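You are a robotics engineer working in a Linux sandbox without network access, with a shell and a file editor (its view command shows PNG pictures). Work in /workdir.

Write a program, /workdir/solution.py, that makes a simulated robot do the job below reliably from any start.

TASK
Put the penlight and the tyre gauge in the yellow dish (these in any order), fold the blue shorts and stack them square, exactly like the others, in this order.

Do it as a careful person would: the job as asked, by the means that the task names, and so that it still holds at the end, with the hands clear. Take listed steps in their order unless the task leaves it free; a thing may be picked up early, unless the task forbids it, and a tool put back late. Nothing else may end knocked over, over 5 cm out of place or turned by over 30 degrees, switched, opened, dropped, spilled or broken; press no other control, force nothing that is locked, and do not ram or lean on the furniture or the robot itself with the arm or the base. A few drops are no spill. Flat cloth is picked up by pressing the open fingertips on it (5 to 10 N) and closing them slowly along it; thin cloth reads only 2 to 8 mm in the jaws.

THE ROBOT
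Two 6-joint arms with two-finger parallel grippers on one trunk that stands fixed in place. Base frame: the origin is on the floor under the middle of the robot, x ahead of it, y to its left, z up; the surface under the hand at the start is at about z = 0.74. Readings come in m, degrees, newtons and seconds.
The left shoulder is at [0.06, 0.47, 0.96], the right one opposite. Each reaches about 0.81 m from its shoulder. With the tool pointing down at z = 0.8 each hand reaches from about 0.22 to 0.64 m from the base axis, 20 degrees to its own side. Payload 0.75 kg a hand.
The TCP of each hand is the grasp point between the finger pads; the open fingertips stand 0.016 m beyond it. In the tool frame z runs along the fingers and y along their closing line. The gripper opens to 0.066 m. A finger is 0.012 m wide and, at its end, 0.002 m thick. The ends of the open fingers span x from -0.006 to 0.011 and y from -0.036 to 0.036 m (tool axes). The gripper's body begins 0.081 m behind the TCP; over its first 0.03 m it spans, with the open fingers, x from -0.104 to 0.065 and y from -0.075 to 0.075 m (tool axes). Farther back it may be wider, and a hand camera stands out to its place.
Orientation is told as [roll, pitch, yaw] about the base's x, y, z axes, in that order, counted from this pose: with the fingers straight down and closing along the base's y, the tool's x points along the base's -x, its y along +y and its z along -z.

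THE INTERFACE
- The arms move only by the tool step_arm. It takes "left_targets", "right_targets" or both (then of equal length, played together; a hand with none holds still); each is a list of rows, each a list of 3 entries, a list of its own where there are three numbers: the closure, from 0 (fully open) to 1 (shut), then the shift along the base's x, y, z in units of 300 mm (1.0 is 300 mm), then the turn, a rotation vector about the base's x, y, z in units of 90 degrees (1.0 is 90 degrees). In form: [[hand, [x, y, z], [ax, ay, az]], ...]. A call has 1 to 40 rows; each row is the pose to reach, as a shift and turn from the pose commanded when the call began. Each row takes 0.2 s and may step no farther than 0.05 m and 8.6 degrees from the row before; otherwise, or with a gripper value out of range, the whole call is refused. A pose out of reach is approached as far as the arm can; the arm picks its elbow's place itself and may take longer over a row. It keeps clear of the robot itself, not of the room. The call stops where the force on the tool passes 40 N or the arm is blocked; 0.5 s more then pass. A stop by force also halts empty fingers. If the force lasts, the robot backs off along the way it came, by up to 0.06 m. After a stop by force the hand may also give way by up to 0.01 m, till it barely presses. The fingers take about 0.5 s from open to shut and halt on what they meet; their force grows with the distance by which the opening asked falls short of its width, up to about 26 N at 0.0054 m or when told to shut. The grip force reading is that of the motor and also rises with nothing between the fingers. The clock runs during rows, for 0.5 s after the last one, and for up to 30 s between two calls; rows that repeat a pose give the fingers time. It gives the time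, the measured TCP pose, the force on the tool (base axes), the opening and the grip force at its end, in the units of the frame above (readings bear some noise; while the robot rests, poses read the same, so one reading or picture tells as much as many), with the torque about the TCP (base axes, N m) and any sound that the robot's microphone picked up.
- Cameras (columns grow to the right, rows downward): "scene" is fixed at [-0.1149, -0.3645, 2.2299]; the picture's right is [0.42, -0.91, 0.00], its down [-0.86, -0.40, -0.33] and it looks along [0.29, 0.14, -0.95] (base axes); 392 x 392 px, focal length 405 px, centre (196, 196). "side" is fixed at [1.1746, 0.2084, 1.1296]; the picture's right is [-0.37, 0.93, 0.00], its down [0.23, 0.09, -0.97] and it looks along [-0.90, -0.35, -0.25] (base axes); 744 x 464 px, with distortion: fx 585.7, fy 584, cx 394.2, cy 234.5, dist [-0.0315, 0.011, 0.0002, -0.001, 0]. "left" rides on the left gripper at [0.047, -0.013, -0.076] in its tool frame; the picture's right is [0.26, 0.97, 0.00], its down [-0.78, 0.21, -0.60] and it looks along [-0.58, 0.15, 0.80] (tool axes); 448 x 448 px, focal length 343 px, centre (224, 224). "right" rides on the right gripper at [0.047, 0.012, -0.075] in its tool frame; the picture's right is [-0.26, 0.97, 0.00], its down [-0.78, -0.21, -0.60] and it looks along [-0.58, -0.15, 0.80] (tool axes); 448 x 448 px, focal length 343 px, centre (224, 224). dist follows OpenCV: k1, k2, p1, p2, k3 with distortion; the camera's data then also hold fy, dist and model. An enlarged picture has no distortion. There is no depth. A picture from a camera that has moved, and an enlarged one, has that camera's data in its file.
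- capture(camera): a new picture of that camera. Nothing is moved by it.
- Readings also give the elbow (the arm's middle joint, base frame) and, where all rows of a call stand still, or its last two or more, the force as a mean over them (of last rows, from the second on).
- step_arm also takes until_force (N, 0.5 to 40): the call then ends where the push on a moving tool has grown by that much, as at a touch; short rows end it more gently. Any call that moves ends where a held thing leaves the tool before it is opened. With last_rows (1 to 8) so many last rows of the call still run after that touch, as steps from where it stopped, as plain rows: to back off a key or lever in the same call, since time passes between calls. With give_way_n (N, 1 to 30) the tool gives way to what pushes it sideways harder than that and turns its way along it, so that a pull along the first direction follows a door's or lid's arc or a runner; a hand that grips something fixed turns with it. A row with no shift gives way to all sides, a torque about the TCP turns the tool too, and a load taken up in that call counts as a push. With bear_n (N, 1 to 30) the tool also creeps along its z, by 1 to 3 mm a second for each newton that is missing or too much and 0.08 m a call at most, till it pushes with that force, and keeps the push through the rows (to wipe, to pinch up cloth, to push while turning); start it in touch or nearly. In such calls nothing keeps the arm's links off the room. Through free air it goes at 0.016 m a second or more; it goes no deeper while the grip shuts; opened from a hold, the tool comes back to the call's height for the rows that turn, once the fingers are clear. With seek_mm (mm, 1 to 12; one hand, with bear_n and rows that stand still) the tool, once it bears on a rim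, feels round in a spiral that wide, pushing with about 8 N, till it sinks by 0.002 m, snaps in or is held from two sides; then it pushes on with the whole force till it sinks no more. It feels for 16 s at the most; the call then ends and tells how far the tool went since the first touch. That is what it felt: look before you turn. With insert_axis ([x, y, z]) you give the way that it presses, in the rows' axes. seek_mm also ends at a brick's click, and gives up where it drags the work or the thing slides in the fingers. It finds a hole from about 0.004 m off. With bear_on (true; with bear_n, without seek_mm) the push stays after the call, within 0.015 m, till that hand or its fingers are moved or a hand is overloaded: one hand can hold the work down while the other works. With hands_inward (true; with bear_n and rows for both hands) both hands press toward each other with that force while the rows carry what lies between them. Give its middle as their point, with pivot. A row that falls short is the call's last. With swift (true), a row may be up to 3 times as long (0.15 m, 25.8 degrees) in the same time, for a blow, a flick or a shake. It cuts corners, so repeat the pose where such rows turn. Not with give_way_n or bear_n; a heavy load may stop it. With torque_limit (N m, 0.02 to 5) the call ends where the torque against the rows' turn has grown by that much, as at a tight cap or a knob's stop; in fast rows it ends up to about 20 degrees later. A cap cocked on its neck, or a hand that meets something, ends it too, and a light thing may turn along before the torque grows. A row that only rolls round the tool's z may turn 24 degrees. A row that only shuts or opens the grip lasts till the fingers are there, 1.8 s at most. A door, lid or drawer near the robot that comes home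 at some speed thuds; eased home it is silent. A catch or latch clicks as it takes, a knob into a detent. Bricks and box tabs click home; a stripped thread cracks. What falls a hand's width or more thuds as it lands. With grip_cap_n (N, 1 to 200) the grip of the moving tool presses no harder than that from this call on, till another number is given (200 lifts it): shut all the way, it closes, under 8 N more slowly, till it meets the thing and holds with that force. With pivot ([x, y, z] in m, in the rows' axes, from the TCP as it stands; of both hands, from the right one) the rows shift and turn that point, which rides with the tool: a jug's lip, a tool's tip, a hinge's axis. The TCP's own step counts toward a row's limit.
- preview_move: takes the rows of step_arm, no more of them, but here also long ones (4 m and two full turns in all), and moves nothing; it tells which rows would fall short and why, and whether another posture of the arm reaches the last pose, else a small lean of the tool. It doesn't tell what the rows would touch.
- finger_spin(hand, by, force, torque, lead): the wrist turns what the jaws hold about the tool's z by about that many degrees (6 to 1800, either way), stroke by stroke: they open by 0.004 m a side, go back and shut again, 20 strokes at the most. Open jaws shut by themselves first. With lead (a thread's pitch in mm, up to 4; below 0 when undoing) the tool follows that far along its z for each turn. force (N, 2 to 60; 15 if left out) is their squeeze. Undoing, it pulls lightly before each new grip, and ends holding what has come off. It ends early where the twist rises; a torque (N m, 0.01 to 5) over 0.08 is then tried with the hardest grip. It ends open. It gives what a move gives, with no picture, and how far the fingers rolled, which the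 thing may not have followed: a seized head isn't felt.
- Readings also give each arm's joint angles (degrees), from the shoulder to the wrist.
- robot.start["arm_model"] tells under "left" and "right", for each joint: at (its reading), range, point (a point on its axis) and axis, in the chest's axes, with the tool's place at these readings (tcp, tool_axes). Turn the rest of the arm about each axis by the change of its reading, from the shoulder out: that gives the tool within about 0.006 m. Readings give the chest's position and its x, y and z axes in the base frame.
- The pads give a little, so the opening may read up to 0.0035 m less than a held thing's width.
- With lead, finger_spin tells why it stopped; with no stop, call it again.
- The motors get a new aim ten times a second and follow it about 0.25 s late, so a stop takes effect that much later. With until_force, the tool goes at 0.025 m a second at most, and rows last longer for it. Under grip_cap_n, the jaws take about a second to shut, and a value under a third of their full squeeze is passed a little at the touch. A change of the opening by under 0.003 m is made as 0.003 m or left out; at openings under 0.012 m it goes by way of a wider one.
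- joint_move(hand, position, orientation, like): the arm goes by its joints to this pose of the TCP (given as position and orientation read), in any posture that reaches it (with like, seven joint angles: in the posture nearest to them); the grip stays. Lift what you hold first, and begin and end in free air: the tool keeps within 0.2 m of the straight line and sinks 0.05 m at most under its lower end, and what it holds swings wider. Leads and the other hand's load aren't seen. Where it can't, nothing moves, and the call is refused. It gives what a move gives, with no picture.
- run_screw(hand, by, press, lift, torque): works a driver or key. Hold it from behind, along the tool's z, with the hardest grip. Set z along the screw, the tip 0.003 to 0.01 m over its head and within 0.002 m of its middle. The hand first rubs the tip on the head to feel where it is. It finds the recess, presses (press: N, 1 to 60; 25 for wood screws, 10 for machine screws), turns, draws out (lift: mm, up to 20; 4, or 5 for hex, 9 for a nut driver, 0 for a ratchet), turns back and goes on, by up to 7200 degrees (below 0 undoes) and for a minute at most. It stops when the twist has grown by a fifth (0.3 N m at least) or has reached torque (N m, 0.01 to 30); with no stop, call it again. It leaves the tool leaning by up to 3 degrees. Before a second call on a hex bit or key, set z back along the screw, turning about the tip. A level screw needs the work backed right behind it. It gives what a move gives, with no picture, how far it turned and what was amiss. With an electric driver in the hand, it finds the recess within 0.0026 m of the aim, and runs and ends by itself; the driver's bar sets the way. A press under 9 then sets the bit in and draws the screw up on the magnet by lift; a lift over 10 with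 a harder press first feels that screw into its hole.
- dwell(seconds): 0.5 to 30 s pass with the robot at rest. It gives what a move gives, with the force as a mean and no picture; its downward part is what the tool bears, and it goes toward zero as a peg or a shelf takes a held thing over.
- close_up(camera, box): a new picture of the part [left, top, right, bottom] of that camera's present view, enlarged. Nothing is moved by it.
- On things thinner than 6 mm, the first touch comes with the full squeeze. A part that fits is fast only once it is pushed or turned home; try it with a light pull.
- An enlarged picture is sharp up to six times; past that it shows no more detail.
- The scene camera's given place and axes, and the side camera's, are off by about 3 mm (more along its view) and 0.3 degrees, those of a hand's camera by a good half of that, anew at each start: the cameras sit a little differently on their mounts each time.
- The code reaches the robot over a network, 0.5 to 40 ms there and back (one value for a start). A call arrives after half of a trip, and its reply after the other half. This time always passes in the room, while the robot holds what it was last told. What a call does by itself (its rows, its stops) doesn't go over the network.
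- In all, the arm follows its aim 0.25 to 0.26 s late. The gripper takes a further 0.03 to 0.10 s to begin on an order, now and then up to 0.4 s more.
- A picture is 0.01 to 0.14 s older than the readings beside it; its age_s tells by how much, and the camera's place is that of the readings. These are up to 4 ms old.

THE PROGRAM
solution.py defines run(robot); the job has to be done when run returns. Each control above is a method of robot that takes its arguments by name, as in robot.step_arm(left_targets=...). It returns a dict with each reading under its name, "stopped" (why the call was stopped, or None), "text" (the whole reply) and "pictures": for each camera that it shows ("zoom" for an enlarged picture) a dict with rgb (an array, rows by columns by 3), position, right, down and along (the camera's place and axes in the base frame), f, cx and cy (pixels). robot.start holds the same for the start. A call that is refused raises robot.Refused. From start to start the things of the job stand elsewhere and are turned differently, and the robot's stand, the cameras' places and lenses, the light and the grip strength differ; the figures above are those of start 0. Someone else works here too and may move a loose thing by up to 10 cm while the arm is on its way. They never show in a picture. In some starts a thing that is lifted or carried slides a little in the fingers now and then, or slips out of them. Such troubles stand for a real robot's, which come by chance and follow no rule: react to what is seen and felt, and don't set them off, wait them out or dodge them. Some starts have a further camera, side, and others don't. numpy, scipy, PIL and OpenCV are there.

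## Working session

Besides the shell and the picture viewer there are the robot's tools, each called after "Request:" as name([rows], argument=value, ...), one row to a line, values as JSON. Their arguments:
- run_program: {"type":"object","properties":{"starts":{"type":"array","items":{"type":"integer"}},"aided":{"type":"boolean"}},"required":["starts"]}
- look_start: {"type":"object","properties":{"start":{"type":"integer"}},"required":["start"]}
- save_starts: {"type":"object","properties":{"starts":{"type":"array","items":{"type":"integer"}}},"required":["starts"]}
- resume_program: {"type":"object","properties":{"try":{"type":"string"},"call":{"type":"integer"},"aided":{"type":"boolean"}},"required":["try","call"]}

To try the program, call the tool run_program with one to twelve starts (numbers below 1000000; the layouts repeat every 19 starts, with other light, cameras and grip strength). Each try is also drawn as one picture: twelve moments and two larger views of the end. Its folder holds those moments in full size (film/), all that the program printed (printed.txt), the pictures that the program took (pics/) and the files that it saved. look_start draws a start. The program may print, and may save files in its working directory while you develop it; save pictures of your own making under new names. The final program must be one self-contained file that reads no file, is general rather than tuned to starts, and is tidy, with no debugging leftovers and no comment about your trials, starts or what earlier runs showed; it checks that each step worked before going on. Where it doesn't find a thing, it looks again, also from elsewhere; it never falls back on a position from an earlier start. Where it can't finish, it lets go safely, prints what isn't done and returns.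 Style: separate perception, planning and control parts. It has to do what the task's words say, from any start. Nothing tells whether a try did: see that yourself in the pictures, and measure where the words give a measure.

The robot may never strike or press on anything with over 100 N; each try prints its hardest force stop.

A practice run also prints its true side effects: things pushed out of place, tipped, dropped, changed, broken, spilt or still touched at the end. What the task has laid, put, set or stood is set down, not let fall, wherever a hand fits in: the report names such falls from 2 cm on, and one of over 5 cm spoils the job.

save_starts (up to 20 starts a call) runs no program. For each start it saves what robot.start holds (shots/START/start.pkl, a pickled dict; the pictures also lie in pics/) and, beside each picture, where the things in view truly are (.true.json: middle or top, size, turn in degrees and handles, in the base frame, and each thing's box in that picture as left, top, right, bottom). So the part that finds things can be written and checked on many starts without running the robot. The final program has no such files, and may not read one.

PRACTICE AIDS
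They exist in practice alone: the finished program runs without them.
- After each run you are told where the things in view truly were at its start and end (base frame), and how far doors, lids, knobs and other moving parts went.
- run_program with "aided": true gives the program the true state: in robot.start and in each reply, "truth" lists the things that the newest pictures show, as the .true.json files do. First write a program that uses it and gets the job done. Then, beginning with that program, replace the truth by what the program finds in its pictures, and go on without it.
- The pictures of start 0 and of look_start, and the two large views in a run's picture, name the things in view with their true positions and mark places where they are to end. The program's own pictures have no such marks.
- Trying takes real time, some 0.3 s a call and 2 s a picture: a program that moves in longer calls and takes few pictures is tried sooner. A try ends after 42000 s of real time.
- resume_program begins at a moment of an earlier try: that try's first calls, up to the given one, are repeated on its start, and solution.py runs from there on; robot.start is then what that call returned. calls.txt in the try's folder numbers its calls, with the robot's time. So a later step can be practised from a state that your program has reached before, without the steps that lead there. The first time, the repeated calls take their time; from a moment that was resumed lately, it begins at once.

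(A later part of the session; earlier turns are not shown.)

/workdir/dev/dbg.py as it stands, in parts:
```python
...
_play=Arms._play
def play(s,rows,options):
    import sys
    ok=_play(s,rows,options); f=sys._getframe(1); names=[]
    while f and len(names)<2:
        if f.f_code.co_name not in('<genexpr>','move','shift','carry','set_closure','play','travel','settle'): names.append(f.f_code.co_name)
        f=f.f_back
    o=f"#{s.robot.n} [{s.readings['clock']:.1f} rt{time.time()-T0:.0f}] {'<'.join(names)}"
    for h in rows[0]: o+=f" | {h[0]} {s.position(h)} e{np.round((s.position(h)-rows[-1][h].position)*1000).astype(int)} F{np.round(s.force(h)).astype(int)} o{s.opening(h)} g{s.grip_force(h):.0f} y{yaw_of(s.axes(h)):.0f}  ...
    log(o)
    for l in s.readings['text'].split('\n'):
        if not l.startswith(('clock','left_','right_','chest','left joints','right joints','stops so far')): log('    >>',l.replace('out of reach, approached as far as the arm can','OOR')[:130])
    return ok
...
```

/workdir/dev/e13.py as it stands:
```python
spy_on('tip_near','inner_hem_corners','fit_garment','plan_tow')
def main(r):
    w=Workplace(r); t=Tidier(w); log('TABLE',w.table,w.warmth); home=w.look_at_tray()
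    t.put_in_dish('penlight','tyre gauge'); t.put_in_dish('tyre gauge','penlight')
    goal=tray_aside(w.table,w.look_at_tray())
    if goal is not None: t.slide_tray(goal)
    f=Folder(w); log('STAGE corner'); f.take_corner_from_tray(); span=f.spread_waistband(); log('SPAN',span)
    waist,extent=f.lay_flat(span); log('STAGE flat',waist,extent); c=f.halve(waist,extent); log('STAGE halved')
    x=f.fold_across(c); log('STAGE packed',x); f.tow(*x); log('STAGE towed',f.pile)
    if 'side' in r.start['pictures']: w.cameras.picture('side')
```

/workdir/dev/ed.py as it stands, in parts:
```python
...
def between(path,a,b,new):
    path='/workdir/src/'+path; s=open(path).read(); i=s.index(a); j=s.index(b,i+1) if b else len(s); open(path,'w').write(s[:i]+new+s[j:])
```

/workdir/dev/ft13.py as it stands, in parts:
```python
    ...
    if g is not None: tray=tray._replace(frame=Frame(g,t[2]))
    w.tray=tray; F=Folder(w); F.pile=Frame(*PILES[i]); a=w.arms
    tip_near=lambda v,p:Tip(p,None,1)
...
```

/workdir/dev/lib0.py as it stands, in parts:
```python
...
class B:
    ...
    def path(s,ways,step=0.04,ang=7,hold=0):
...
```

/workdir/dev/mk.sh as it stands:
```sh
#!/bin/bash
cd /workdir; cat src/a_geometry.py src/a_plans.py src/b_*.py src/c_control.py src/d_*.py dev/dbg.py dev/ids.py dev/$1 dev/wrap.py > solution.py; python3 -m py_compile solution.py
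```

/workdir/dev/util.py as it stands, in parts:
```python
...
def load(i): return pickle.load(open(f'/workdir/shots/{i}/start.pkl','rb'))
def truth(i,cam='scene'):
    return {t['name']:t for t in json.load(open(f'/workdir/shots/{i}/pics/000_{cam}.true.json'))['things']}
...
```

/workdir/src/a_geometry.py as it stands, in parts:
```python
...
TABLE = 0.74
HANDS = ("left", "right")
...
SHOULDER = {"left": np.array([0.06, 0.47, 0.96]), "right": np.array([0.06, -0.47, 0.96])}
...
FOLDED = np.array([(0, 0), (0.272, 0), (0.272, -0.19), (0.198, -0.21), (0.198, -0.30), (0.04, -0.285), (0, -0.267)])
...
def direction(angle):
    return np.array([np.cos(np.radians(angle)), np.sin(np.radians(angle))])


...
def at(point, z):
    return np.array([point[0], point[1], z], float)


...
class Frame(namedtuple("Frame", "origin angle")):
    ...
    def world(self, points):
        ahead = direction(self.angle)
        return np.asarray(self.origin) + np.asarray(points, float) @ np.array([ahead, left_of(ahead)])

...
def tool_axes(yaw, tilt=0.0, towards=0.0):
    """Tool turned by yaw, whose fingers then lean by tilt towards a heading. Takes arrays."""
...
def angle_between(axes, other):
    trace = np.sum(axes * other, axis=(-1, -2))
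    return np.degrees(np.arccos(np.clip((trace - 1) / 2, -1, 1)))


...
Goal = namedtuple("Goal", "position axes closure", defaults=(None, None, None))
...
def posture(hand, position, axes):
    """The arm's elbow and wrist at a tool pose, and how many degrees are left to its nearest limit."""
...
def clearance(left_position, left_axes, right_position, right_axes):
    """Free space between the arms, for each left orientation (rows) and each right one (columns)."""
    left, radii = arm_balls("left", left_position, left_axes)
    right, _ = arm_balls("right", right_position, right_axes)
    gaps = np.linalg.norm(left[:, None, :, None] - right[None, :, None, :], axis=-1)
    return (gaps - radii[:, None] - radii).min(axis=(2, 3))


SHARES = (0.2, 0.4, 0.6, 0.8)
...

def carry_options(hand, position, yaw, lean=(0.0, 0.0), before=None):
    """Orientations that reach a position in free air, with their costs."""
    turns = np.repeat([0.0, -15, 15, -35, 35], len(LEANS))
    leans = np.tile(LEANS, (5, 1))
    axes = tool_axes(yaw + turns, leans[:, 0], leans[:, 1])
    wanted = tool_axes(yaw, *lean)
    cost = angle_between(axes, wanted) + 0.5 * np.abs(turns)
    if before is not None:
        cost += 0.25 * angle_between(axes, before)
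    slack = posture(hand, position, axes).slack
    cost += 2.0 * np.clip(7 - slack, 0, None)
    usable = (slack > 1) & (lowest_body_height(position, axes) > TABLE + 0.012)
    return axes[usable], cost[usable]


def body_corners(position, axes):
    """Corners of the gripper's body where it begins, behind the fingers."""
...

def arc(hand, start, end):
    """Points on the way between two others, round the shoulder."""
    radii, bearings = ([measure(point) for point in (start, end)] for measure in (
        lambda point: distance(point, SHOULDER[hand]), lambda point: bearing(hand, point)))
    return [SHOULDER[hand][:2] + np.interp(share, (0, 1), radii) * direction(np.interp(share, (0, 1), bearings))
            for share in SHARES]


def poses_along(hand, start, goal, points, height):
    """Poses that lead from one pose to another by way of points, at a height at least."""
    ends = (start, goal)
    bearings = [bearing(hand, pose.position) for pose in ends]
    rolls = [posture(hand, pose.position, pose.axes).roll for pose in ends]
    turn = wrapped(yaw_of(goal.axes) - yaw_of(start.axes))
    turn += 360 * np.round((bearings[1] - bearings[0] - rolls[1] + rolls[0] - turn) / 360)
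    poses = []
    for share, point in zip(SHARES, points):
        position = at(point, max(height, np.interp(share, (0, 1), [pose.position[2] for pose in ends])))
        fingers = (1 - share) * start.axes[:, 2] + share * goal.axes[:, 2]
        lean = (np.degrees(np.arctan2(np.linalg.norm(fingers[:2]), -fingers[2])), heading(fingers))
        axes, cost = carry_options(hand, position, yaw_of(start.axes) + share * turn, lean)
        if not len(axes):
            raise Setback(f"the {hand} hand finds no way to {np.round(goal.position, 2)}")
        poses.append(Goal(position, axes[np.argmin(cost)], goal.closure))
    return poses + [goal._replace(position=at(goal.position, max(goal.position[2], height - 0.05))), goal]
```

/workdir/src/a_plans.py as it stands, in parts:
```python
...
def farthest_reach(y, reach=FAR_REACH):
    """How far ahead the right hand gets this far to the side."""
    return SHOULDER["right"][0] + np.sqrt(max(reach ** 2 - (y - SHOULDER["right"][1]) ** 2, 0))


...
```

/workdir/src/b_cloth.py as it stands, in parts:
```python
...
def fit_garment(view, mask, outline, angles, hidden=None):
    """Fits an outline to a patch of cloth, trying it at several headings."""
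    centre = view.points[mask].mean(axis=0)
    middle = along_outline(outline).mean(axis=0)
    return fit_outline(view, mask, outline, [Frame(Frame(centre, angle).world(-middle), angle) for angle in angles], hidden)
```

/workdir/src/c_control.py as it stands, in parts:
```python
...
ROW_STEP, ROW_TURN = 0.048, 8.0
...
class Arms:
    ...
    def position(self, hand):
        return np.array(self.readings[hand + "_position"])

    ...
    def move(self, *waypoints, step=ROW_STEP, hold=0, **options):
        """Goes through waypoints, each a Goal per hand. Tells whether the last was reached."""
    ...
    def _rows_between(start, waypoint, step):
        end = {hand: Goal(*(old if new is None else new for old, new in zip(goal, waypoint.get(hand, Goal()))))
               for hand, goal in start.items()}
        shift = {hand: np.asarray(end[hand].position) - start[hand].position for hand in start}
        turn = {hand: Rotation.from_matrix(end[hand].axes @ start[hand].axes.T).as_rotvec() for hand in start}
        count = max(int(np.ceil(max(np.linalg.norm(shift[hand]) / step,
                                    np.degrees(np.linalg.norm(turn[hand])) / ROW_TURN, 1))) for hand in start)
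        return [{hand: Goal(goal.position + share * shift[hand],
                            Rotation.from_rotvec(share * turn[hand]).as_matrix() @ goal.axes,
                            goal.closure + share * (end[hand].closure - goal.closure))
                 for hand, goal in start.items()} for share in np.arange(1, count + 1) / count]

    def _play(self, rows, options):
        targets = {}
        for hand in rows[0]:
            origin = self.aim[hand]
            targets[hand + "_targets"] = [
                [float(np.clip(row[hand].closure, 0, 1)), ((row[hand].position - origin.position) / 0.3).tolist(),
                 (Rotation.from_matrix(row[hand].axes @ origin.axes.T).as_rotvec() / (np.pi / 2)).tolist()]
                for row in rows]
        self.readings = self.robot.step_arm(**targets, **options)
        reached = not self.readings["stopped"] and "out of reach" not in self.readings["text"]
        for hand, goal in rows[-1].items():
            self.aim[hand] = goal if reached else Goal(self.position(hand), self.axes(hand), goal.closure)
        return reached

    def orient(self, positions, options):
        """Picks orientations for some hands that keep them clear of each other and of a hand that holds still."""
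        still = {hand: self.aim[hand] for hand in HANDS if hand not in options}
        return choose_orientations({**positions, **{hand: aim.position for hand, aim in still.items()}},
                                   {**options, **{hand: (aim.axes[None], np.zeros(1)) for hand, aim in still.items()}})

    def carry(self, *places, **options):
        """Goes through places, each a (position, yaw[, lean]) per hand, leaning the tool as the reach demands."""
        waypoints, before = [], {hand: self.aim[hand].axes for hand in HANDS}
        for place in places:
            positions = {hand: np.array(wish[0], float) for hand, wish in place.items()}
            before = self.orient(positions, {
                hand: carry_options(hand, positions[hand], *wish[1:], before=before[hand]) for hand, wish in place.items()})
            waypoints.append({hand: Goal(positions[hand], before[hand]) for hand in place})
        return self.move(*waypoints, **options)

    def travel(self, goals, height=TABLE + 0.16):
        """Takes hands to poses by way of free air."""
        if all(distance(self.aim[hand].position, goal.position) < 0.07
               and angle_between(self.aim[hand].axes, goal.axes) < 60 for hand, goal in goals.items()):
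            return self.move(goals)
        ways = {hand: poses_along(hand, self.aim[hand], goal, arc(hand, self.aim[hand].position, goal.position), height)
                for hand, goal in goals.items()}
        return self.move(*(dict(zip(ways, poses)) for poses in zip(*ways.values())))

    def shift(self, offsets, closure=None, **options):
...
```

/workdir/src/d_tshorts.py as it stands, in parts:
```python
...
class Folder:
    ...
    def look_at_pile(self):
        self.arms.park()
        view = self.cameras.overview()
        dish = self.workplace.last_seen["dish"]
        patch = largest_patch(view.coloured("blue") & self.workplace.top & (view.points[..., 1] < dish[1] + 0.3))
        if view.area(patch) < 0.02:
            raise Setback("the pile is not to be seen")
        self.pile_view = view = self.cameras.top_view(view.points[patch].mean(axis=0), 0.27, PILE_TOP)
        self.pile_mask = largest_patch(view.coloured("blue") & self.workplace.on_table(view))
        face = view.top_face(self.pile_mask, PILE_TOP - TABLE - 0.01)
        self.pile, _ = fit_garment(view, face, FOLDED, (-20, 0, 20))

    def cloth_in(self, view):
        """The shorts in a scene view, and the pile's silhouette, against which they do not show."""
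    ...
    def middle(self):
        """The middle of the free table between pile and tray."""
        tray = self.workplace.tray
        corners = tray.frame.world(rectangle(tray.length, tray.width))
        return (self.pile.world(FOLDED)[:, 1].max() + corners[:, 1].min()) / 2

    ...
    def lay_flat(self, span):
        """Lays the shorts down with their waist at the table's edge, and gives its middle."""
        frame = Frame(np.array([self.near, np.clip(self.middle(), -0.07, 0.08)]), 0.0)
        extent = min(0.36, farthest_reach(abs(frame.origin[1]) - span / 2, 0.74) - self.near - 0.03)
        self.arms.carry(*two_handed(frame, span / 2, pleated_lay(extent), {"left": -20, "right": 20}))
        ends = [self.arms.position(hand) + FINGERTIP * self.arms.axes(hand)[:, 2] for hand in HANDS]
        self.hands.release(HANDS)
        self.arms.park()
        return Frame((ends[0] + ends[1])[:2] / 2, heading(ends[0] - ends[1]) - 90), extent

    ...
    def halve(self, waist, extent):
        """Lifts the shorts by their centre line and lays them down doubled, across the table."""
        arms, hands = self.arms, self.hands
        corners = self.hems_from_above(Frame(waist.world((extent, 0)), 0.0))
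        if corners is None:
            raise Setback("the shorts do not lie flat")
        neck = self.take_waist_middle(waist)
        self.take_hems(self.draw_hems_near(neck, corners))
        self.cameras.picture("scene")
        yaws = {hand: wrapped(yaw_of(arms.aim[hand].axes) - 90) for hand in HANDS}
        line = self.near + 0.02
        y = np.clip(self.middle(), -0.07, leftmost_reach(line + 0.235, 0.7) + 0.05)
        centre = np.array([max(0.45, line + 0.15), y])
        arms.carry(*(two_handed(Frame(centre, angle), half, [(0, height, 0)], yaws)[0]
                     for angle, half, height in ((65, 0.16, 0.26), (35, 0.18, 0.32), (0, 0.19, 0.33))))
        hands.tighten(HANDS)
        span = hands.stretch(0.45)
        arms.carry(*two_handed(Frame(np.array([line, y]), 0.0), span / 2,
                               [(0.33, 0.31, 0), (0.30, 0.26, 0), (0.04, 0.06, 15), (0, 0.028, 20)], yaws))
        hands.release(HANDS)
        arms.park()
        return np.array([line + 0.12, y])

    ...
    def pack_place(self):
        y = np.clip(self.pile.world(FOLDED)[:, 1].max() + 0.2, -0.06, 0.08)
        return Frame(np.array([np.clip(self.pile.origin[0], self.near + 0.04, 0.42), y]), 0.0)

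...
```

View /workdir/start0/pics/000_side.png

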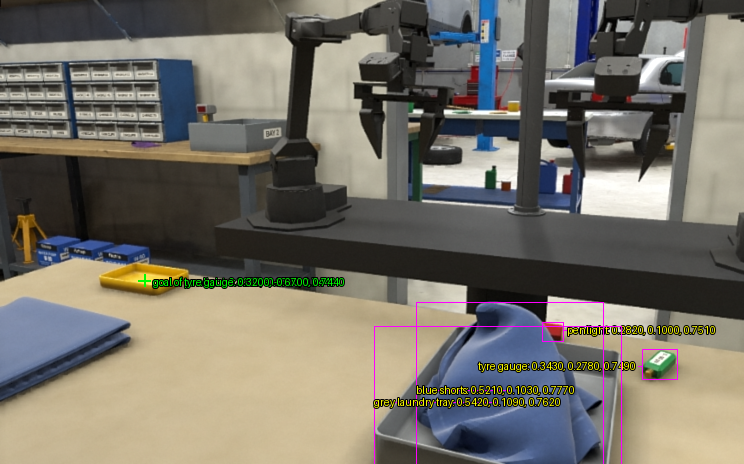

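```bash
cd /workdir && ls runs | tail -40; python3 -c "
import pickle,numpy as np
P=pickle.load(open('dev/piles.pkl','rb'))
import sys; sys.path.insert(0,'dev')
from util import truth
for i in range(19):
    T=truth(i); d=T['yellow dish inside']['top']; t=T.get('grey laundry tray')
    print(i,np.round(P[i][0],3),round(P[i][1],1),'near',round(d[0]-0.085,3),'dish',np.round(d[:2],2),'tray',t and np.round(t['centre'][:2],2))
"; cat dev/util.py
```

```text
009_start15
009_start16
009_start2
009_start4
009_start9
010_start1
010_start12
010_start15
010_start16
010_start2
010_start4
010_start7
010_start9
011_start1
011_start12
011_start15
011_start16
011_start2
011_start4
011_start7
011_start9
012_start7
013_start4
014_start7
015_start4
016_start7
017_start7
018_start4
019_start19
019_start20
019_start21
019_start22
019_start25
019_start26
019_start28
019_start30
019_start32
019_start33
019_start36
019_start37
0 [ 0.528 -0.478] -4.0 near 0.235 dish [ 0.32 -0.67] tray [0.54 0.11]
1 [ 0.415 -0.099] -3.2 near 0.185 dish [ 0.27 -0.32] tray [0.53 0.51]
2 [ 0.543 -0.228] 0.1 near 0.335 dish [ 0.42 -0.37] tray [0.66 0.42]
3 [ 0.402 -0.41 ] -3.5 near 0.185 dish [ 0.27 -0.52] tray [0.51 0.26]
4 [ 0.595 -0.28 ] -13.7 near 0.285 dish [ 0.37 -0.42] tray None
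5 [ 0.317 -0.223] 24.0 near 0.185 dish [ 0.27 -0.42] tray [0.49 0.47]
6 [ 0.434 -0.384] 2.3 near 0.185 dish [ 0.27 -0.52] tray [0.48 0.27]
7 [ 0.458 -0.387] -4.0 near 0.285 dish [ 0.37 -0.52] tray [0.62 0.3 ]
8 [ 0.636 -0.205] -15.2 near 0.335 dish [ 0.42 -0.37] tray None
9 [ 0.413 -0.144] -19.2 near 0.185 dish [ 0.27 -0.42] tray [0.5  0.48]
10 [ 0.467 -0.385] -0.7 near 0.285 dish [ 0.37 -0.52] tray [0.58 0.37]
11 [ 0.42  -0.356] -18.5 near 0.185 dish [ 0.27 -0.57] tray [0.52 0.31]
12 [ 0.445 -0.262] 6.2 near 0.235 dish [ 0.32 -0.47] tray [0.58 0.4 ]
13 [ 0.584 -0.11 ] -13.6 near 0.335 dish [ 0.42 -0.37] tray None
14 [ 0.409 -0.374] 4.4 near 0.235 dish [ 0.32 -0.57] tray [0.5  0.21]
15 [ 0.474 -0.293] 9.3 near 0.285 dish [ 0.37 -0.42] tray [0.61 0.47]
16 [ 0.398 -0.402] 11.4 near 0.235 dish [ 0.32 -0.47] tray [0.57 0.33]
17 [ 0.458 -0.309] -8.0 near 0.235 dish [ 0.32 -0.57] tray [0.56 0.23]
18 [ 0.534 -0.456] -19.2 near 0.185 dish [ 0.27 -0.62] tray [0.47 0.27]
import pickle,json,numpy as np,cv2
from PIL import Image
def load(i): return pickle.load(open(f'/workdir/shots/{i}/start.pkl','rb'))
def truth(i,cam='scene'):
    return {t['name']:t for t in json.load(open(f'/workdir/shots/{i}/pics/000_{cam}.true.json'))['things']}
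def project(p,P):
    d=np.asarray(P,float)-np.asarray(p['position'])
    z=d@np.asarray(p['along']); x=d@np.asarray(p['right'])/z; y=d@np.asarray(p['down'])/z
    if p.get('dist') is not None:
        k1,k2,p1,p2,k3=p['dist']; r=x*x+y*y; k=1+k1*r+k2*r*r+k3*r**3
        x,y=x*k+2*p1*x*y+p2*(r+2*x*x),y*k+p1*(r+2*y*y)+2*p2*x*y
    return np.stack([p['cx']+p['f']*x,p['cy']+p.get('fy',p['f'])*y],-1)
def ortho(p,x0=0.1,x1=1.1,y0=-1.0,y1=0.8,res=0.004,z=0.74):
    xs=np.arange(x1,x0,-res);ys=np.arange(y1,y0,-res)
    X,Y=np.meshgrid(xs,ys,indexing='ij')
    uv=project(p,np.stack([X,Y,np.full_like(X,z)],-1)).astype(np.float32)-0.5
    return cv2.remap(p['rgb'],uv[...,0],uv[...,1],cv2.INTER_CUBIC)
def grid(ims,n):
    H=max(i.shape[0] for i in ims);W=max(i.shape[1] for i in ims)
    ims=[np.pad(i,((0,H-i.shape[0]),(0,W-i.shape[1]),(0,0))) for i in ims]
    while len(ims)%n: ims.append(ims[0]*0)
    return np.vstack([np.hstack(ims[r*n:r*n+n]) for r in range(len(ims)//n)])
def save(im,name): Image.fromarray(im).save(f'/workdir/view/{name}.png')
def pic(path):
    p=json.load(open(path[:-4]+'.json')); p={k:(np.array(v) if isinstance(v,list) else v) for k,v in p.items()}
    p['rgb']=np.array(Image.open(path).convert('RGB')); return p
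def back(p,uv,z):
    uv=np.asarray(uv,float); d=p['along']+((uv[...,0:1]-p['cx'])/p['f'])*p['right']+((uv[...,1:2]-p['cy'])/p['f'])*p['down']
    return p['position']+d*((z-p['position'][2])/d[...,2:3])
```

```bash
cd /workdir && python3 - <<'E'
import sys; sys.path.insert(0,'dev'); from ed import *
sub('d_tshorts.py','np.clip(self.pile.origin[0], self.near + 0.04, 0.42), y]), 0.0)','min(max(self.pile.origin[0], self.near + 0.04), farthest_reach(abs(y) - 0.12, 0.775) - 0.32), y]), 0.0)')
E
dev/mk.sh e13.py && time python3 dev/ft13.py && grep -B1 BAD /tmp/fk/log.txt | cut -c1-210 | grep -v '^--' | paste - - | cut -c1-260 | head -60
```

```text
0 120 [0.542 0.337] -0.13 [ 0.267 -0.07 ] 0.36 [ 0.407 -0.07 ] 
1 118 None 0.14 [0.26 0.08] 0.36 [0.4   0.112] 
2 121 None 0.04 [0.363 0.037] 0.32 [0.503 0.003] 
3 117 [0.509 0.429] -0.06 [ 0.26 -0.06] 0.36 [ 0.4  -0.06] 
4 122 None 0.03 [0.315 0.033] 0.36 [0.455 0.033] 
5 116 None 0.12 [0.26 0.08] 0.36 [0.4   0.112] 
6 121 [0.485 0.408] -0.04 [ 0.26  -0.041] 0.36 [ 0.4   -0.041] 
7 120 [0.621 0.434] -0.05 [ 0.311 -0.048] 0.36 [ 0.451 -0.048] 
8 121 None 0.08 [0.367 0.08 ] 0.3 [ 0.507 -0.003] 
9 118 None 0.1 [0.26 0.08] 0.36 [0.4   0.098] 
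10 124 None -0.07 [ 0.295 -0.07 ] 0.36 [ 0.435 -0.07 ] 
11 119 [0.516 0.391] -0.05 [ 0.26  -0.051] 0.36 [ 0.4   -0.051] 
12 122 None 0.01 [0.263 0.011] 0.36 [0.403 0.011] 
13 122 None 0.11 [0.359 0.08 ] 0.3 [0.499 0.008] 
14 117 [0.498 0.386] -0.06 [ 0.263 -0.062] 0.36 [ 0.403 -0.062] 
15 119 None 0.05 [0.315 0.05 ] 0.36 [0.455 0.05 ] 
16 122 [0.566 0.454] -0.03 [ 0.279 -0.029] 0.36 [ 0.419 -0.029] 
17 122 [0.56 0.41] -0.01 [ 0.26  -0.009] 0.36 [ 0.4   -0.009] 
18 120 [0.469 0.354] -0.12 [ 0.26 -0.07] 0.36 [ 0.4  -0.07] 
#44 [75.1 rt1] halve<<module> | l [0.287 0.135 0.768] e[0 0 0] F[  0 -10  12] o0.003 g25 y-90 t20 | r [ 0.287 -0.275  0.768] e[0 0 0] F[ 0 10 12] o0.003 g25 y-90 t20	    >> BAD {'right': -4}
#46 [76.7 rt1] withdraw<release | l [0.266 0.135 0.844] e[0 0 0] F[  0 -10  12] o0.045 g25 y-90 t20 | r [ 0.266 -0.275  0.844] e[0 0 0] F[ 0 10 12] o0.045 g25 y-90 t20	    >> BAD {'right': -12}
#32 [61.6 rt3] hover<take_hems | r [0.416 0.078 0.807] e[0 0 0] F[ 0 10 12] o0.066 g25 y15 t36	    >> BAD {'gap': -13}
#32 [63.6 rt4] hover<take_hems | r [0.471 0.036 0.807] e[0 0 0] F[ 0 10 12] o0.066 g25 y5 t36	    >> BAD {'gap': -20}
#44 [74.3 rt6] halve<<module> | l [0.28  0.145 0.768] e[0 0 0] F[  0 -10  12] o0.003 g25 y-90 t20 | r [ 0.28  -0.265  0.768] e[0 0 0] F[ 0 10 12] o0.003 g25 y-90 t20	    >> BAD {'right': -6}
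#46 [75.9 rt6] withdraw<release | l [0.259 0.145 0.844] e[0 0 0] F[  0 -10  12] o0.045 g25 y-90 t20 | r [ 0.259 -0.265  0.844] e[0 0 0] F[ 0 10 12] o0.045 g25 y-90 t20	    >> BAD {'right': -10}
#32 [62.6 rt8] hover<take_hems | r [0.476 0.032 0.808] e[0 0 0] F[ 0 10 12] o0.066 g25 y5 t32	    >> BAD {'gap': -16}
#58 [105.1 rt9] withdraw<release | l [0.633 0.101 0.831] e[0 0 0] F[  0 -10  12] o0.045 g25 y-83 t50	    >> BAD {'left': -1}
#59 [110.6 rt9] park<tow | l [0.11 0.73 1.  ] e[0 0 0] F[  0 -10  12] o0.045 g25 y45 tnan	    >> BAD {'left': -1}
#32 [61.6 rt10] hover<take_hems | r [0.416 0.078 0.807] e[0 0 0] F[ 0 10 12] o0.066 g25 y15 t36	    >> BAD {'gap': -13}
#44 [73.9 rt11] halve<<module> | l [0.28  0.164 0.768] e[0 0 0] F[  0 -10  12] o0.003 g25 y-90 t20 | r [ 0.28  -0.246  0.768] e[0 0 0] F[ 0 10 12] o0.003 g25 y-90 t25	    >> BAD {'right': -9}
#46 [75.5 rt11] withdraw<release | l [0.259 0.164 0.844] e[0 0 0] F[  0 -10  12] o0.045 g25 y-90 t20 | r [ 0.255 -0.246  0.842] e[0 0 0] F[ 0 10 12] o0.045 g25 y-90 t25	    >> BAD {'right': -3}
#58 [105.1 rt15] withdraw<release | l [0.64  0.114 0.831] e[0 0 0] F[  0 -10  12] o0.045 g25 y-86 t50	    >> BAD {'left': -2}
#59 [110.6 rt15] park<tow | l [0.11 0.73 1.  ] e[0 0 0] F[  0 -10  12] o0.045 g25 y45 t0	    >> BAD {'left': -1}
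#32 [61.6 rt16] hover<take_hems | r [0.416 0.078 0.807] e[0 0 0] F[ 0 10 12] o0.066 g25 y15 t36	    >> BAD {'gap': -13}
#44 [76.1 rt18] halve<<module> | l [0.315 0.135 0.768] e[0 0 0] F[  0 -10  12] o0.003 g25 y-90 t20 | r [ 0.315 -0.275  0.768] e[0 0 0] F[ 0 10 12] o0.003 g25 y-90 t25	    >> BAD {'right': -6}
#46 [77.7 rt18] withdraw<release | l [0.294 0.135 0.844] e[0 0 0] F[  0 -10  12] o0.045 g25 y-90 t20 | r [ 0.29  -0.275  0.842] e[0 0 0] F[ 0 10 12] o0.045 g25 y-90 t25	    >> BAD {'right': -12}
#47 [86.2 rt18] park<halve | l [0.126 0.727 0.996] e[0 0 0] F[  0 -10  12] o0.045 g25 y42 t1 | r [ 0.123 -0.725  0.996] e[0 0 0] F[ 0 10 12] o0.045 g25 y-37 t1	    >> BAD {'right': -8}
#44 [74.7 rt20] halve<<module> | l [0.28  0.154 0.768] e[0 0 0] F[  0 -10  12] o0.003 g25 y-90 t20 | r [ 0.28  -0.256  0.768] e[0 0 0] F[ 0 10 12] o0.003 g25 y-90 t20	    >> BAD {'right': -6}
#46 [76.3 rt20] withdraw<release | l [0.259 0.154 0.844] e[0 0 0] F[  0 -10  12] o0.045 g25 y-90 t20 | r [ 0.259 -0.256  0.844] e[0 0 0] F[ 0 10 12] o0.045 g25 y-90 t20	    >> BAD {'right': -9}
#44 [75.1 rt22] halve<<module> | l [0.283 0.216 0.768] e[0 0 0] F[  0 -10  12] o0.003 g25 y-90 t20 | r [ 0.283 -0.194  0.768] e[0 0 0] F[ 0 10 12] o0.003 g25 y-90 t25	    >> BAD {'right': -11}
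#46 [76.7 rt22] withdraw<release | l [0.262 0.216 0.844] e[0 0 0] F[  0 -10  12] o0.045 g25 y-90 t20 | r [ 0.258 -0.194  0.842] e[0 0 0] F[ 0 10 12] o0.045 g25 y-90 t25	    >> BAD {'right': -4}
#47 [85.2 rt22] park<halve | l [0.11 0.73 1.  ] e[0 0 0] F[  0 -10  12] o0.045 g25 y45 t0 | r [ 0.11 -0.73  1.  ] e[0 0 0] F[ 0 10 12] o0.045 g25 y-45 t0	    >> BAD {'right': -1}
#44 [74.3 rt25] halve<<module> | l [0.283 0.143 0.768] e[0 0 0] F[  0 -10  12] o0.003 g25 y-90 t20 | r [ 0.283 -0.267  0.768] e[0 0 0] F[ 0 10 12] o0.003 g25 y-90 t20	    >> BAD {'right': -5}
#46 [75.9 rt25] withdraw<release | l [0.262 0.143 0.844] e[0 0 0] F[  0 -10  12] o0.045 g25 y-90 t20 | r [ 0.262 -0.267  0.844] e[0 0 0] F[ 0 10 12] o0.045 g25 y-90 t20	    >> BAD {'right': -10}
#32 [62.8 rt26] hover<take_hems | r [0.456 0.048 0.808] e[0 0 0] F[ 0 10 12] o0.066 g25 y10 t32	    >> BAD {'gap': -20}
#32 [61.4 rt28] hover<take_hems | r [ 0.538 -0.029  0.808] e[0 0 0] F[ 0 10 12] o0.066 g25 y0 t32	    >> BAD {'gap': -12}
#44 [75.3 rt28] halve<<module> | l [0.299 0.176 0.768] e[0 0 0] F[  0 -10  12] o0.003 g25 y-90 t20 | r [ 0.299 -0.234  0.768] e[0 0 0] F[ 0 10 12] o0.003 g25 y-90 t25	    >> BAD {'right': -10}
#46 [76.9 rt28] withdraw<release | l [0.278 0.176 0.844] e[0 0 0] F[  0 -10  12] o0.045 g25 y-90 t20 | r [ 0.274 -0.234  0.842] e[0 0 0] F[ 0 10 12] o0.045 g25 y-90 t25	    >> BAD {'right': -7}
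#47 [85.4 rt28] park<halve | l [0.11 0.73 1.  ] e[0 0 0] F[  0 -10  12] o0.045 g25 y45 t0 | r [ 0.11 -0.73  1.  ] e[0 0 0] F[ 0 10 12] o0.045 g25 y-45 t0	    >> BAD {'right': -3}
#32 [60.8 rt30] hover<take_hems | r [ 0.52  -0.009  0.808] e[0 0 0] F[ 0 10 12] o0.066 g25 y0 t32	    >> BAD {'gap': -9}
#44 [74.5 rt30] halve<<module> | l [0.28  0.196 0.768] e[0 0 0] F[  0 -10  12] o0.003 g25 y-90 t20 | r [ 0.28  -0.214  0.768] e[0 0 0] F[ 0 10 12] o0.003 g25 y-90 t25	    >> BAD {'right': -10}
#46 [76.1 rt30] withdraw<release | l [0.259 0.196 0.844] e[0 0 0] F[  0 -10  12] o0.045 g25 y-90 t20 | r [ 0.255 -0.214  0.842] e[0 0 0] F[ 0 10 12] o0.045 g25 y-90 t25	    >> BAD {'right': -3}
#47 [84.6 rt30] park<halve | l [0.11 0.73 1.  ] e[0 0 0] F[  0 -10  12] o0.045 g25 y45 t0 | r [ 0.11 -0.73  1.  ] e[0 0 0] F[ 0 10 12] o0.045 g25 y-45 t0	    >> BAD {'right': 0}
#44 [74.7 rt32] halve<<module> | l [0.28  0.135 0.768] e[0 0 0] F[  0 -10  12] o0.003 g25 y-90 t20 | r [ 0.28  -0.275  0.768] e[0 0 0] F[ 0 10 12] o0.003 g25 y-90 t20	    >> BAD {'right': -6}
#46 [76.3 rt32] withdraw<release | l [0.259 0.135 0.844] e[0 0 0] F[  0 -10  12] o0.045 g25 y-90 t20 | r [ 0.259 -0.275  0.844] e[0 0 0] F[ 0 10 12] o0.045 g25 y-90 t20	    >> BAD {'right': -10}<string>:1314: RuntimeWarning: invalid value encountered in arccos

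real	0m33.312s
user	0m31.086s
sys	0m1.095s
```

```bash
cd /workdir && cat > /tmp/t.py <<'E'
exec(open('/workdir/dev/lib.py').read())
for p in [(0.28,-0.27,0.768),(0.30,-0.27,0.80),(0.36,-0.27,0.85),(0.28,-0.27,0.85),(0.28,-0.2,0.85)]:
    print(p,[round(float(posture('right',np.array(p),tool_axes(-90.,t,0.)).slack)) for t in (-10,0,5,10,15,20)],[round(float(posture('right',np.array(p),tool_axes(-90.,t,0.)).roll)) for t in (0,10,20)])
E
python3 /tmp/t.py; grep -n "take_hems\|halve" /tmp/fk/log.txt | head -20 | cut -c1-220
```

```text
(0.28, -0.27, 0.768) [29, 18, 13, 9, -8, 7] [132, 156, -161]
(0.3, -0.27, 0.8) [36, 26, 21, 16, 8, -9] [130, 147, 177]
(0.36, -0.27, 0.85) [50, 39, 34, 29, 24, 17] [124, 134, 151]
(0.28, -0.27, 0.85) [44, 35, 30, 22, 12, 1] [132, 146, 167]
(0.28, -0.2, 0.85) [36, 27, 21, 14, 5, -4] [141, 154, 172]
33:#31 [56.3 rt1] draw_hems_near<halve | l [ 0.267 -0.07   0.928] e[0 0 0] F[  0 -10  12] o0.003 g25 y0 t5
34:#32 [61.8 rt1] hover<take_hems | r [ 0.572 -0.07   0.808] e[0 0 0] F[ 0 10 12] o0.066 g25 y0 t28
36:#34 [63.1 rt1] press<take_hems | r [ 0.572 -0.07   0.745] e[0 0 0] F[ 0 10 12] o0.066 g25 y0 t28
37:#35 [63.8 rt1] take_hems<halve | r [ 0.572 -0.07   0.745] e[0 0 0] F[ 0 10 12] o0.04400000000000001 g25 y0 t28
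38:#36 [64.7 rt1] take_hems<halve | r [ 0.572 -0.07   0.808] e[0 0 0] F[ 0 10 12] o0.04400000000000001 g25 y0 t28
39:#37 [65.4 rt1] hover<take_hems | r [ 0.572 -0.07   0.808] e[0 0 0] F[ 0 10 12] o0.066 g25 y0 t28
43:#41 [68.3 rt1] pinch<take_hems | r [ 0.572 -0.07   0.783] e[0 0 0] F[ 0 10 12] o0.003 g25 y0 t28
45:#43 [71.6 rt1] halve<<module> | l [0.45 0.12 1.07] e[0 0 0] F[  0 -10  12] o0.003 g25 y-90 t5 | r [ 0.45 -0.26  1.07] e[0 0 0] F[ 0 10 12] o0.003 g25 y-90 t0
46:#44 [75.1 rt1] halve<<module> | l [0.287 0.135 0.768] e[0 0 0] F[  0 -10  12] o0.003 g25 y-90 t20 | r [ 0.287 -0.275  0.768] e[0 0 0] F[ 0 10 12] o0.003 g25 y-90 t20
48:#45 [75.8 rt1] release<halve | l [0.287 0.135 0.768] e[0 0 0] F[  0 -10  12] o0.045 g25 y-90 t20 | r [ 0.287 -0.275  0.768] e[0 0 0] F[ 0 10 12] o0.045 g25 y-90 t20
51:#47 [81.4 rt1] park<halve | l [0.11 0.73 1.  ] e[0 0 0] F[  0 -10  12] o0.045 g25 y45 t0 | r [ 0.11 -0.73  1.  ] e[0 0 0] F[ 0 10 12] o0.045 g25 y-45 t0
104:#31 [55.5 rt3] draw_hems_near<halve | l [0.26  0.08  1.043] e[0 0 0] F[  0 -10  12] o0.003 g25 y0 t0
105:#32 [61.6 rt3] hover<take_hems | r [0.416 0.078 0.807] e[0 0 0] F[ 0 10 12] o0.066 g25 y15 t36
108:#34 [62.9 rt3] press<take_hems | r [0.416 0.078 0.744] e[0 0 0] F[ 0 10 12] o0.066 g25 y15 t36
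109:#35 [63.6 rt3] take_hems<halve | r [0.416 0.078 0.744] e[0 0 0] F[ 0 10 12] o0.04400000000000001 g25 y15 t36
110:#36 [64.5 rt3] take_hems<halve | r [0.416 0.078 0.807] e[0 0 0] F[ 0 10 12] o0.04400000000000001 g25 y15 t36
111:#37 [65.2 rt3] hover<take_hems | r [0.416 0.078 0.807] e[0 0 0] F[ 0 10 12] o0.066 g25 y15 t36
115:#41 [68.1 rt3] pinch<take_hems | r [0.416 0.078 0.782] e[0 0 0] F[ 0 10 12] o0.003 g25 y15 t36
117:#43 [72.0 rt3] halve<<module> | l [0.45  0.302 1.07 ] e[0 0 0] F[  0 -10  12] o0.003 g25 y-90 t0 | r [ 0.45  -0.078  1.07 ] e[0 0 0] F[ 0 10 12] o0.003 g25 y-75 t15
118:#44 [75.5 rt3] halve<<module> | l [0.28  0.317 0.768] e[0 0 0] F[  0 -10  12] o0.003 g25 y-90 t20 | r [ 0.28  -0.093  0.768] e[0 0 0] F[ 0 10 12] o0.003 g25 y-75 t15
```

```bash
cd /workdir && python3 - <<'E'
import sys; sys.path.insert(0,'dev'); from ed import *
sub('a_geometry.py','''    if before is not None:
        cost += 0.25 * angle_between(axes, before)
    slack = posture(hand, position, axes).slack
    cost += 2.0 * np.clip(7 - slack, 0, None)
''','''    slack = posture(hand, position, axes).slack
    cost += 2.0 * np.clip(7 - slack, 0, None)
    if before is not None:
        cost += 0.25 * angle_between(axes, before.axes)
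        on_the_way = [posture(hand, *blend(before, Goal(position, axes), share)[:2]).slack for share in SHARES]
        cost += 1.5 * np.clip(4 - np.min(on_the_way, axis=0), 0, 20)
''')
sub('a_geometry.py','''def carry_options(hand''','''def blend(start, end, share):
    """The pose a share of the way between two others."""
    turn = Rotation.from_matrix(end.axes @ start.axes.T).as_rotvec()
    return Goal(start.position + share * (end.position - start.position),
                Rotation.from_rotvec(share * turn).as_matrix() @ start.axes)


def carry_options(hand''')
sub('a_geometry.py','''


def arc(hand, start, end):
    """Points on the way between two others, round the shoulder."""''','''

def arc(hand, start, end, bulge=0.0):
    """Points on the way between two others, round the shoulder."""''')
sub('a_geometry.py','''    return [SHOULDER[hand][:2] + np.interp(share, (0, 1), radii) * direction(np.interp(share, (0, 1), bearings))
            for share in SHARES]
''','''    return [SHOULDER[hand][:2] + (np.interp(share, (0, 1), radii) + bulge * np.sin(np.pi * share))
            * direction(np.interp(share, (0, 1), bearings)) for share in SHARES]
''')
sub('a_geometry.py','''    return poses + [goal._replace(position=at(goal.position, max(goal.position[2], height - 0.05))), goal]
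''','''    return poses + [goal._replace(position=at(goal.position, max(goal.position[2], height - 0.05))), goal]


def free_ways(starts, goals):
    """Poses for each hand that has a goal, on a way that keeps clear of the other hand."""
    choices = []
    for height, bulge in ((0.16, 0.0), (0.10, 0.03), (0.08, 0.08)):
        ways = {hand: poses_along(hand, starts[hand], goal, arc(hand, starts[hand].position, goal.position, bulge),
                                  TABLE + height) for hand, goal in goals.items()}
        waypoints = [dict(zip(ways, poses)) for poses in zip(*ways.values())]
        pairs = [[{**starts, **waypoint}[hand] for hand in HANDS] for waypoint in waypoints]
        choices.append((min(clearance(left.position, left.axes[None], right.position, right.axes[None]).item()
                            for left, right in pairs), waypoints))
        if choices[-1][0] > 0.02:
            break
    return max(choices, key=lambda choice: choice[0])[1]
''')
sub('c_control.py','''        ways = {hand: poses_along(hand, self.aim[hand], goal, arc(hand, self.aim[hand].position, goal.position), height)
                for hand, goal in goals.items()}
        return self.move(*(dict(zip(ways, poses)) for poses in zip(*ways.values())))
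''','''        return self.move(*free_ways(self.aim, goals))
''')
sub('c_control.py','def travel(self, goals, height=TABLE + 0.16):','def travel(self, goals):')
between('c_control.py','        waypoints, before = [], {hand: self.aim[hand].axes','        return self.move(*waypoints, **options)','''        waypoints = []
        for place in places:
            before = waypoints[-1] if waypoints else self.aim
            positions = {hand: np.array(wish[0], float) for hand, wish in place.items()}
            axes = self.orient(positions, {
                hand: carry_options(hand, positions[hand], *wish[1:], before=before[hand]) for hand, wish in place.items()})
            waypoints.append({hand: Goal(positions[hand], axes[hand]) for hand in place})
''')
between('c_control.py','        shift = {hand: np.asarray(end[hand].position) - start','    def _play(','''        count = int(np.ceil(max(max(np.linalg.norm(end[hand].position - goal.position) / step,
                                    angle_between(end[hand].axes, goal.axes) / ROW_TURN, 1) for hand, goal in start.items())))
        return [{hand: blend(goal, end[hand], share)._replace(closure=goal.closure + share * (end[hand].closure - goal.closure))
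                 for hand, goal in start.items()} for share in np.arange(1, count + 1) / count]

''')
sub('d_tshorts.py','np.clip(self.middle(), -0.07, 0.08)]), 0.0)','np.clip(self.middle(), -0.07, max(self.pile_edge + 0.12, 0.0))]), 0.0)')
sub('d_tshorts.py','''        self.pile, _ = fit_garment(view, face, FOLDED, (-20, 0, 20))
''','''        self.pile, _ = fit_garment(view, face, FOLDED, (-20, 0, 20))
        self.pile_edge = self.pile.world(FOLDED)[:, 1].max()
''')
sub('d_tshorts.py','self.pile.world(FOLDED)[:, 1].max() + corners','self.pile_edge + corners')
sub('d_tshorts.py','self.pile.world(FOLDED)[:, 1].max() + 0.2','self.pile_edge + 0.2')
sub('d_tshorts.py','(0.04, 0.06, 15), (0, 0.028, 20)], yaws))','(0.04, 0.06, 10), (0, 0.028, 10)], yaws))')
E
sed -i 's/F.pile=Frame(\*PILES\[i\]);/F.pile=Frame(*PILES[i]); F.pile_edge=F.pile.world(FOLDED)[:,1].max();/' dev/ft13.py
sed -i 's/t{np.degrees(np.arccos(-s.axes(h)\[2,2\])):.0f}/t{np.degrees(np.arccos(min(1,-s.axes(h)[2,2]))):.0f}/' dev/dbg.py
dev/mk.sh e13.py && time python3 dev/ft13.py && grep -B1 BAD /tmp/fk/log.txt | cut -c1-210 | grep -v '^--' | paste - - | cut -c1-260 | head -30
```

```text
0 120 [0.542 0.337] -0.13 [ 0.267 -0.07 ] 0.36 [ 0.407 -0.07 ] 
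1 118 None 0.14 [0.26  0.021] 0.36 [0.4   0.112] 
2 120 None 0.04 [0.363 0.   ] 0.34 [0.503 0.003] 
3 117 [0.509 0.429] -0.06 [ 0.26 -0.06] 0.36 [ 0.4  -0.06] 
4 121 None 0.03 [ 0.315 -0.   ] 0.36 [0.455 0.033] 
5 116 None 0.12 [0.26  0.008] 0.36 [0.4   0.112] 
6 117 [0.485 0.408] -0.04 [ 0.26  -0.041] 0.36 [ 0.4   -0.041] 
7 120 [0.621 0.434] -0.05 [ 0.311 -0.048] 0.36 [ 0.451 -0.048] 
8 121 None 0.08 [0.367 0.   ] 0.34 [ 0.507 -0.003] 
9 117 None 0.1 [ 0.26 -0.  ] 0.36 [0.4   0.098] 
10 119 None -0.07 [ 0.295 -0.07 ] 0.36 [ 0.435 -0.07 ] 
11 119 [0.516 0.391] -0.05 [ 0.26  -0.051] 0.36 [ 0.4   -0.051] 
12 117 None 0.01 [ 0.263 -0.   ] 0.36 [0.403 0.011] 
13 122 None 0.11 [0.359 0.01 ] 0.34 [0.499 0.008] 
14 117 [0.498 0.386] -0.06 [ 0.263 -0.062] 0.36 [ 0.403 -0.062] 
15 118 None 0.05 [ 0.315 -0.   ] 0.36 [0.455 0.05 ] 
16 118 [0.566 0.454] -0.03 [ 0.279 -0.029] 0.36 [ 0.419 -0.029] 
17 118 [0.56 0.41] -0.01 [ 0.26  -0.009] 0.36 [ 0.4   -0.009] 
18 120 [0.469 0.354] -0.12 [ 0.26 -0.07] 0.36 [ 0.4  -0.07] 
#58 [104.5 rt13] withdraw<release | l [0.633 0.101 0.831] e[0 0 0] F[  0 -10  12] o0.045 g25 y-83 t50	    >> BAD {'left': -1}
#59 [110.0 rt13] park<tow | l [0.11 0.73 1.  ] e[0 0 0] F[  0 -10  12] o0.045 g25 y45 t0	    >> BAD {'left': -1}
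#58 [104.7 rt23] withdraw<release | l [0.64  0.114 0.831] e[0 0 0] F[  0 -10  12] o0.045 g25 y-86 t50	    >> BAD {'left': -2}
#59 [110.2 rt23] park<tow | l [0.11 0.73 1.  ] e[0 0 0] F[  0 -10  12] o0.045 g25 y45 t0	    >> BAD {'left': -1}
real	0m47.728s
user	0m44.550s
sys	0m0.982s
```

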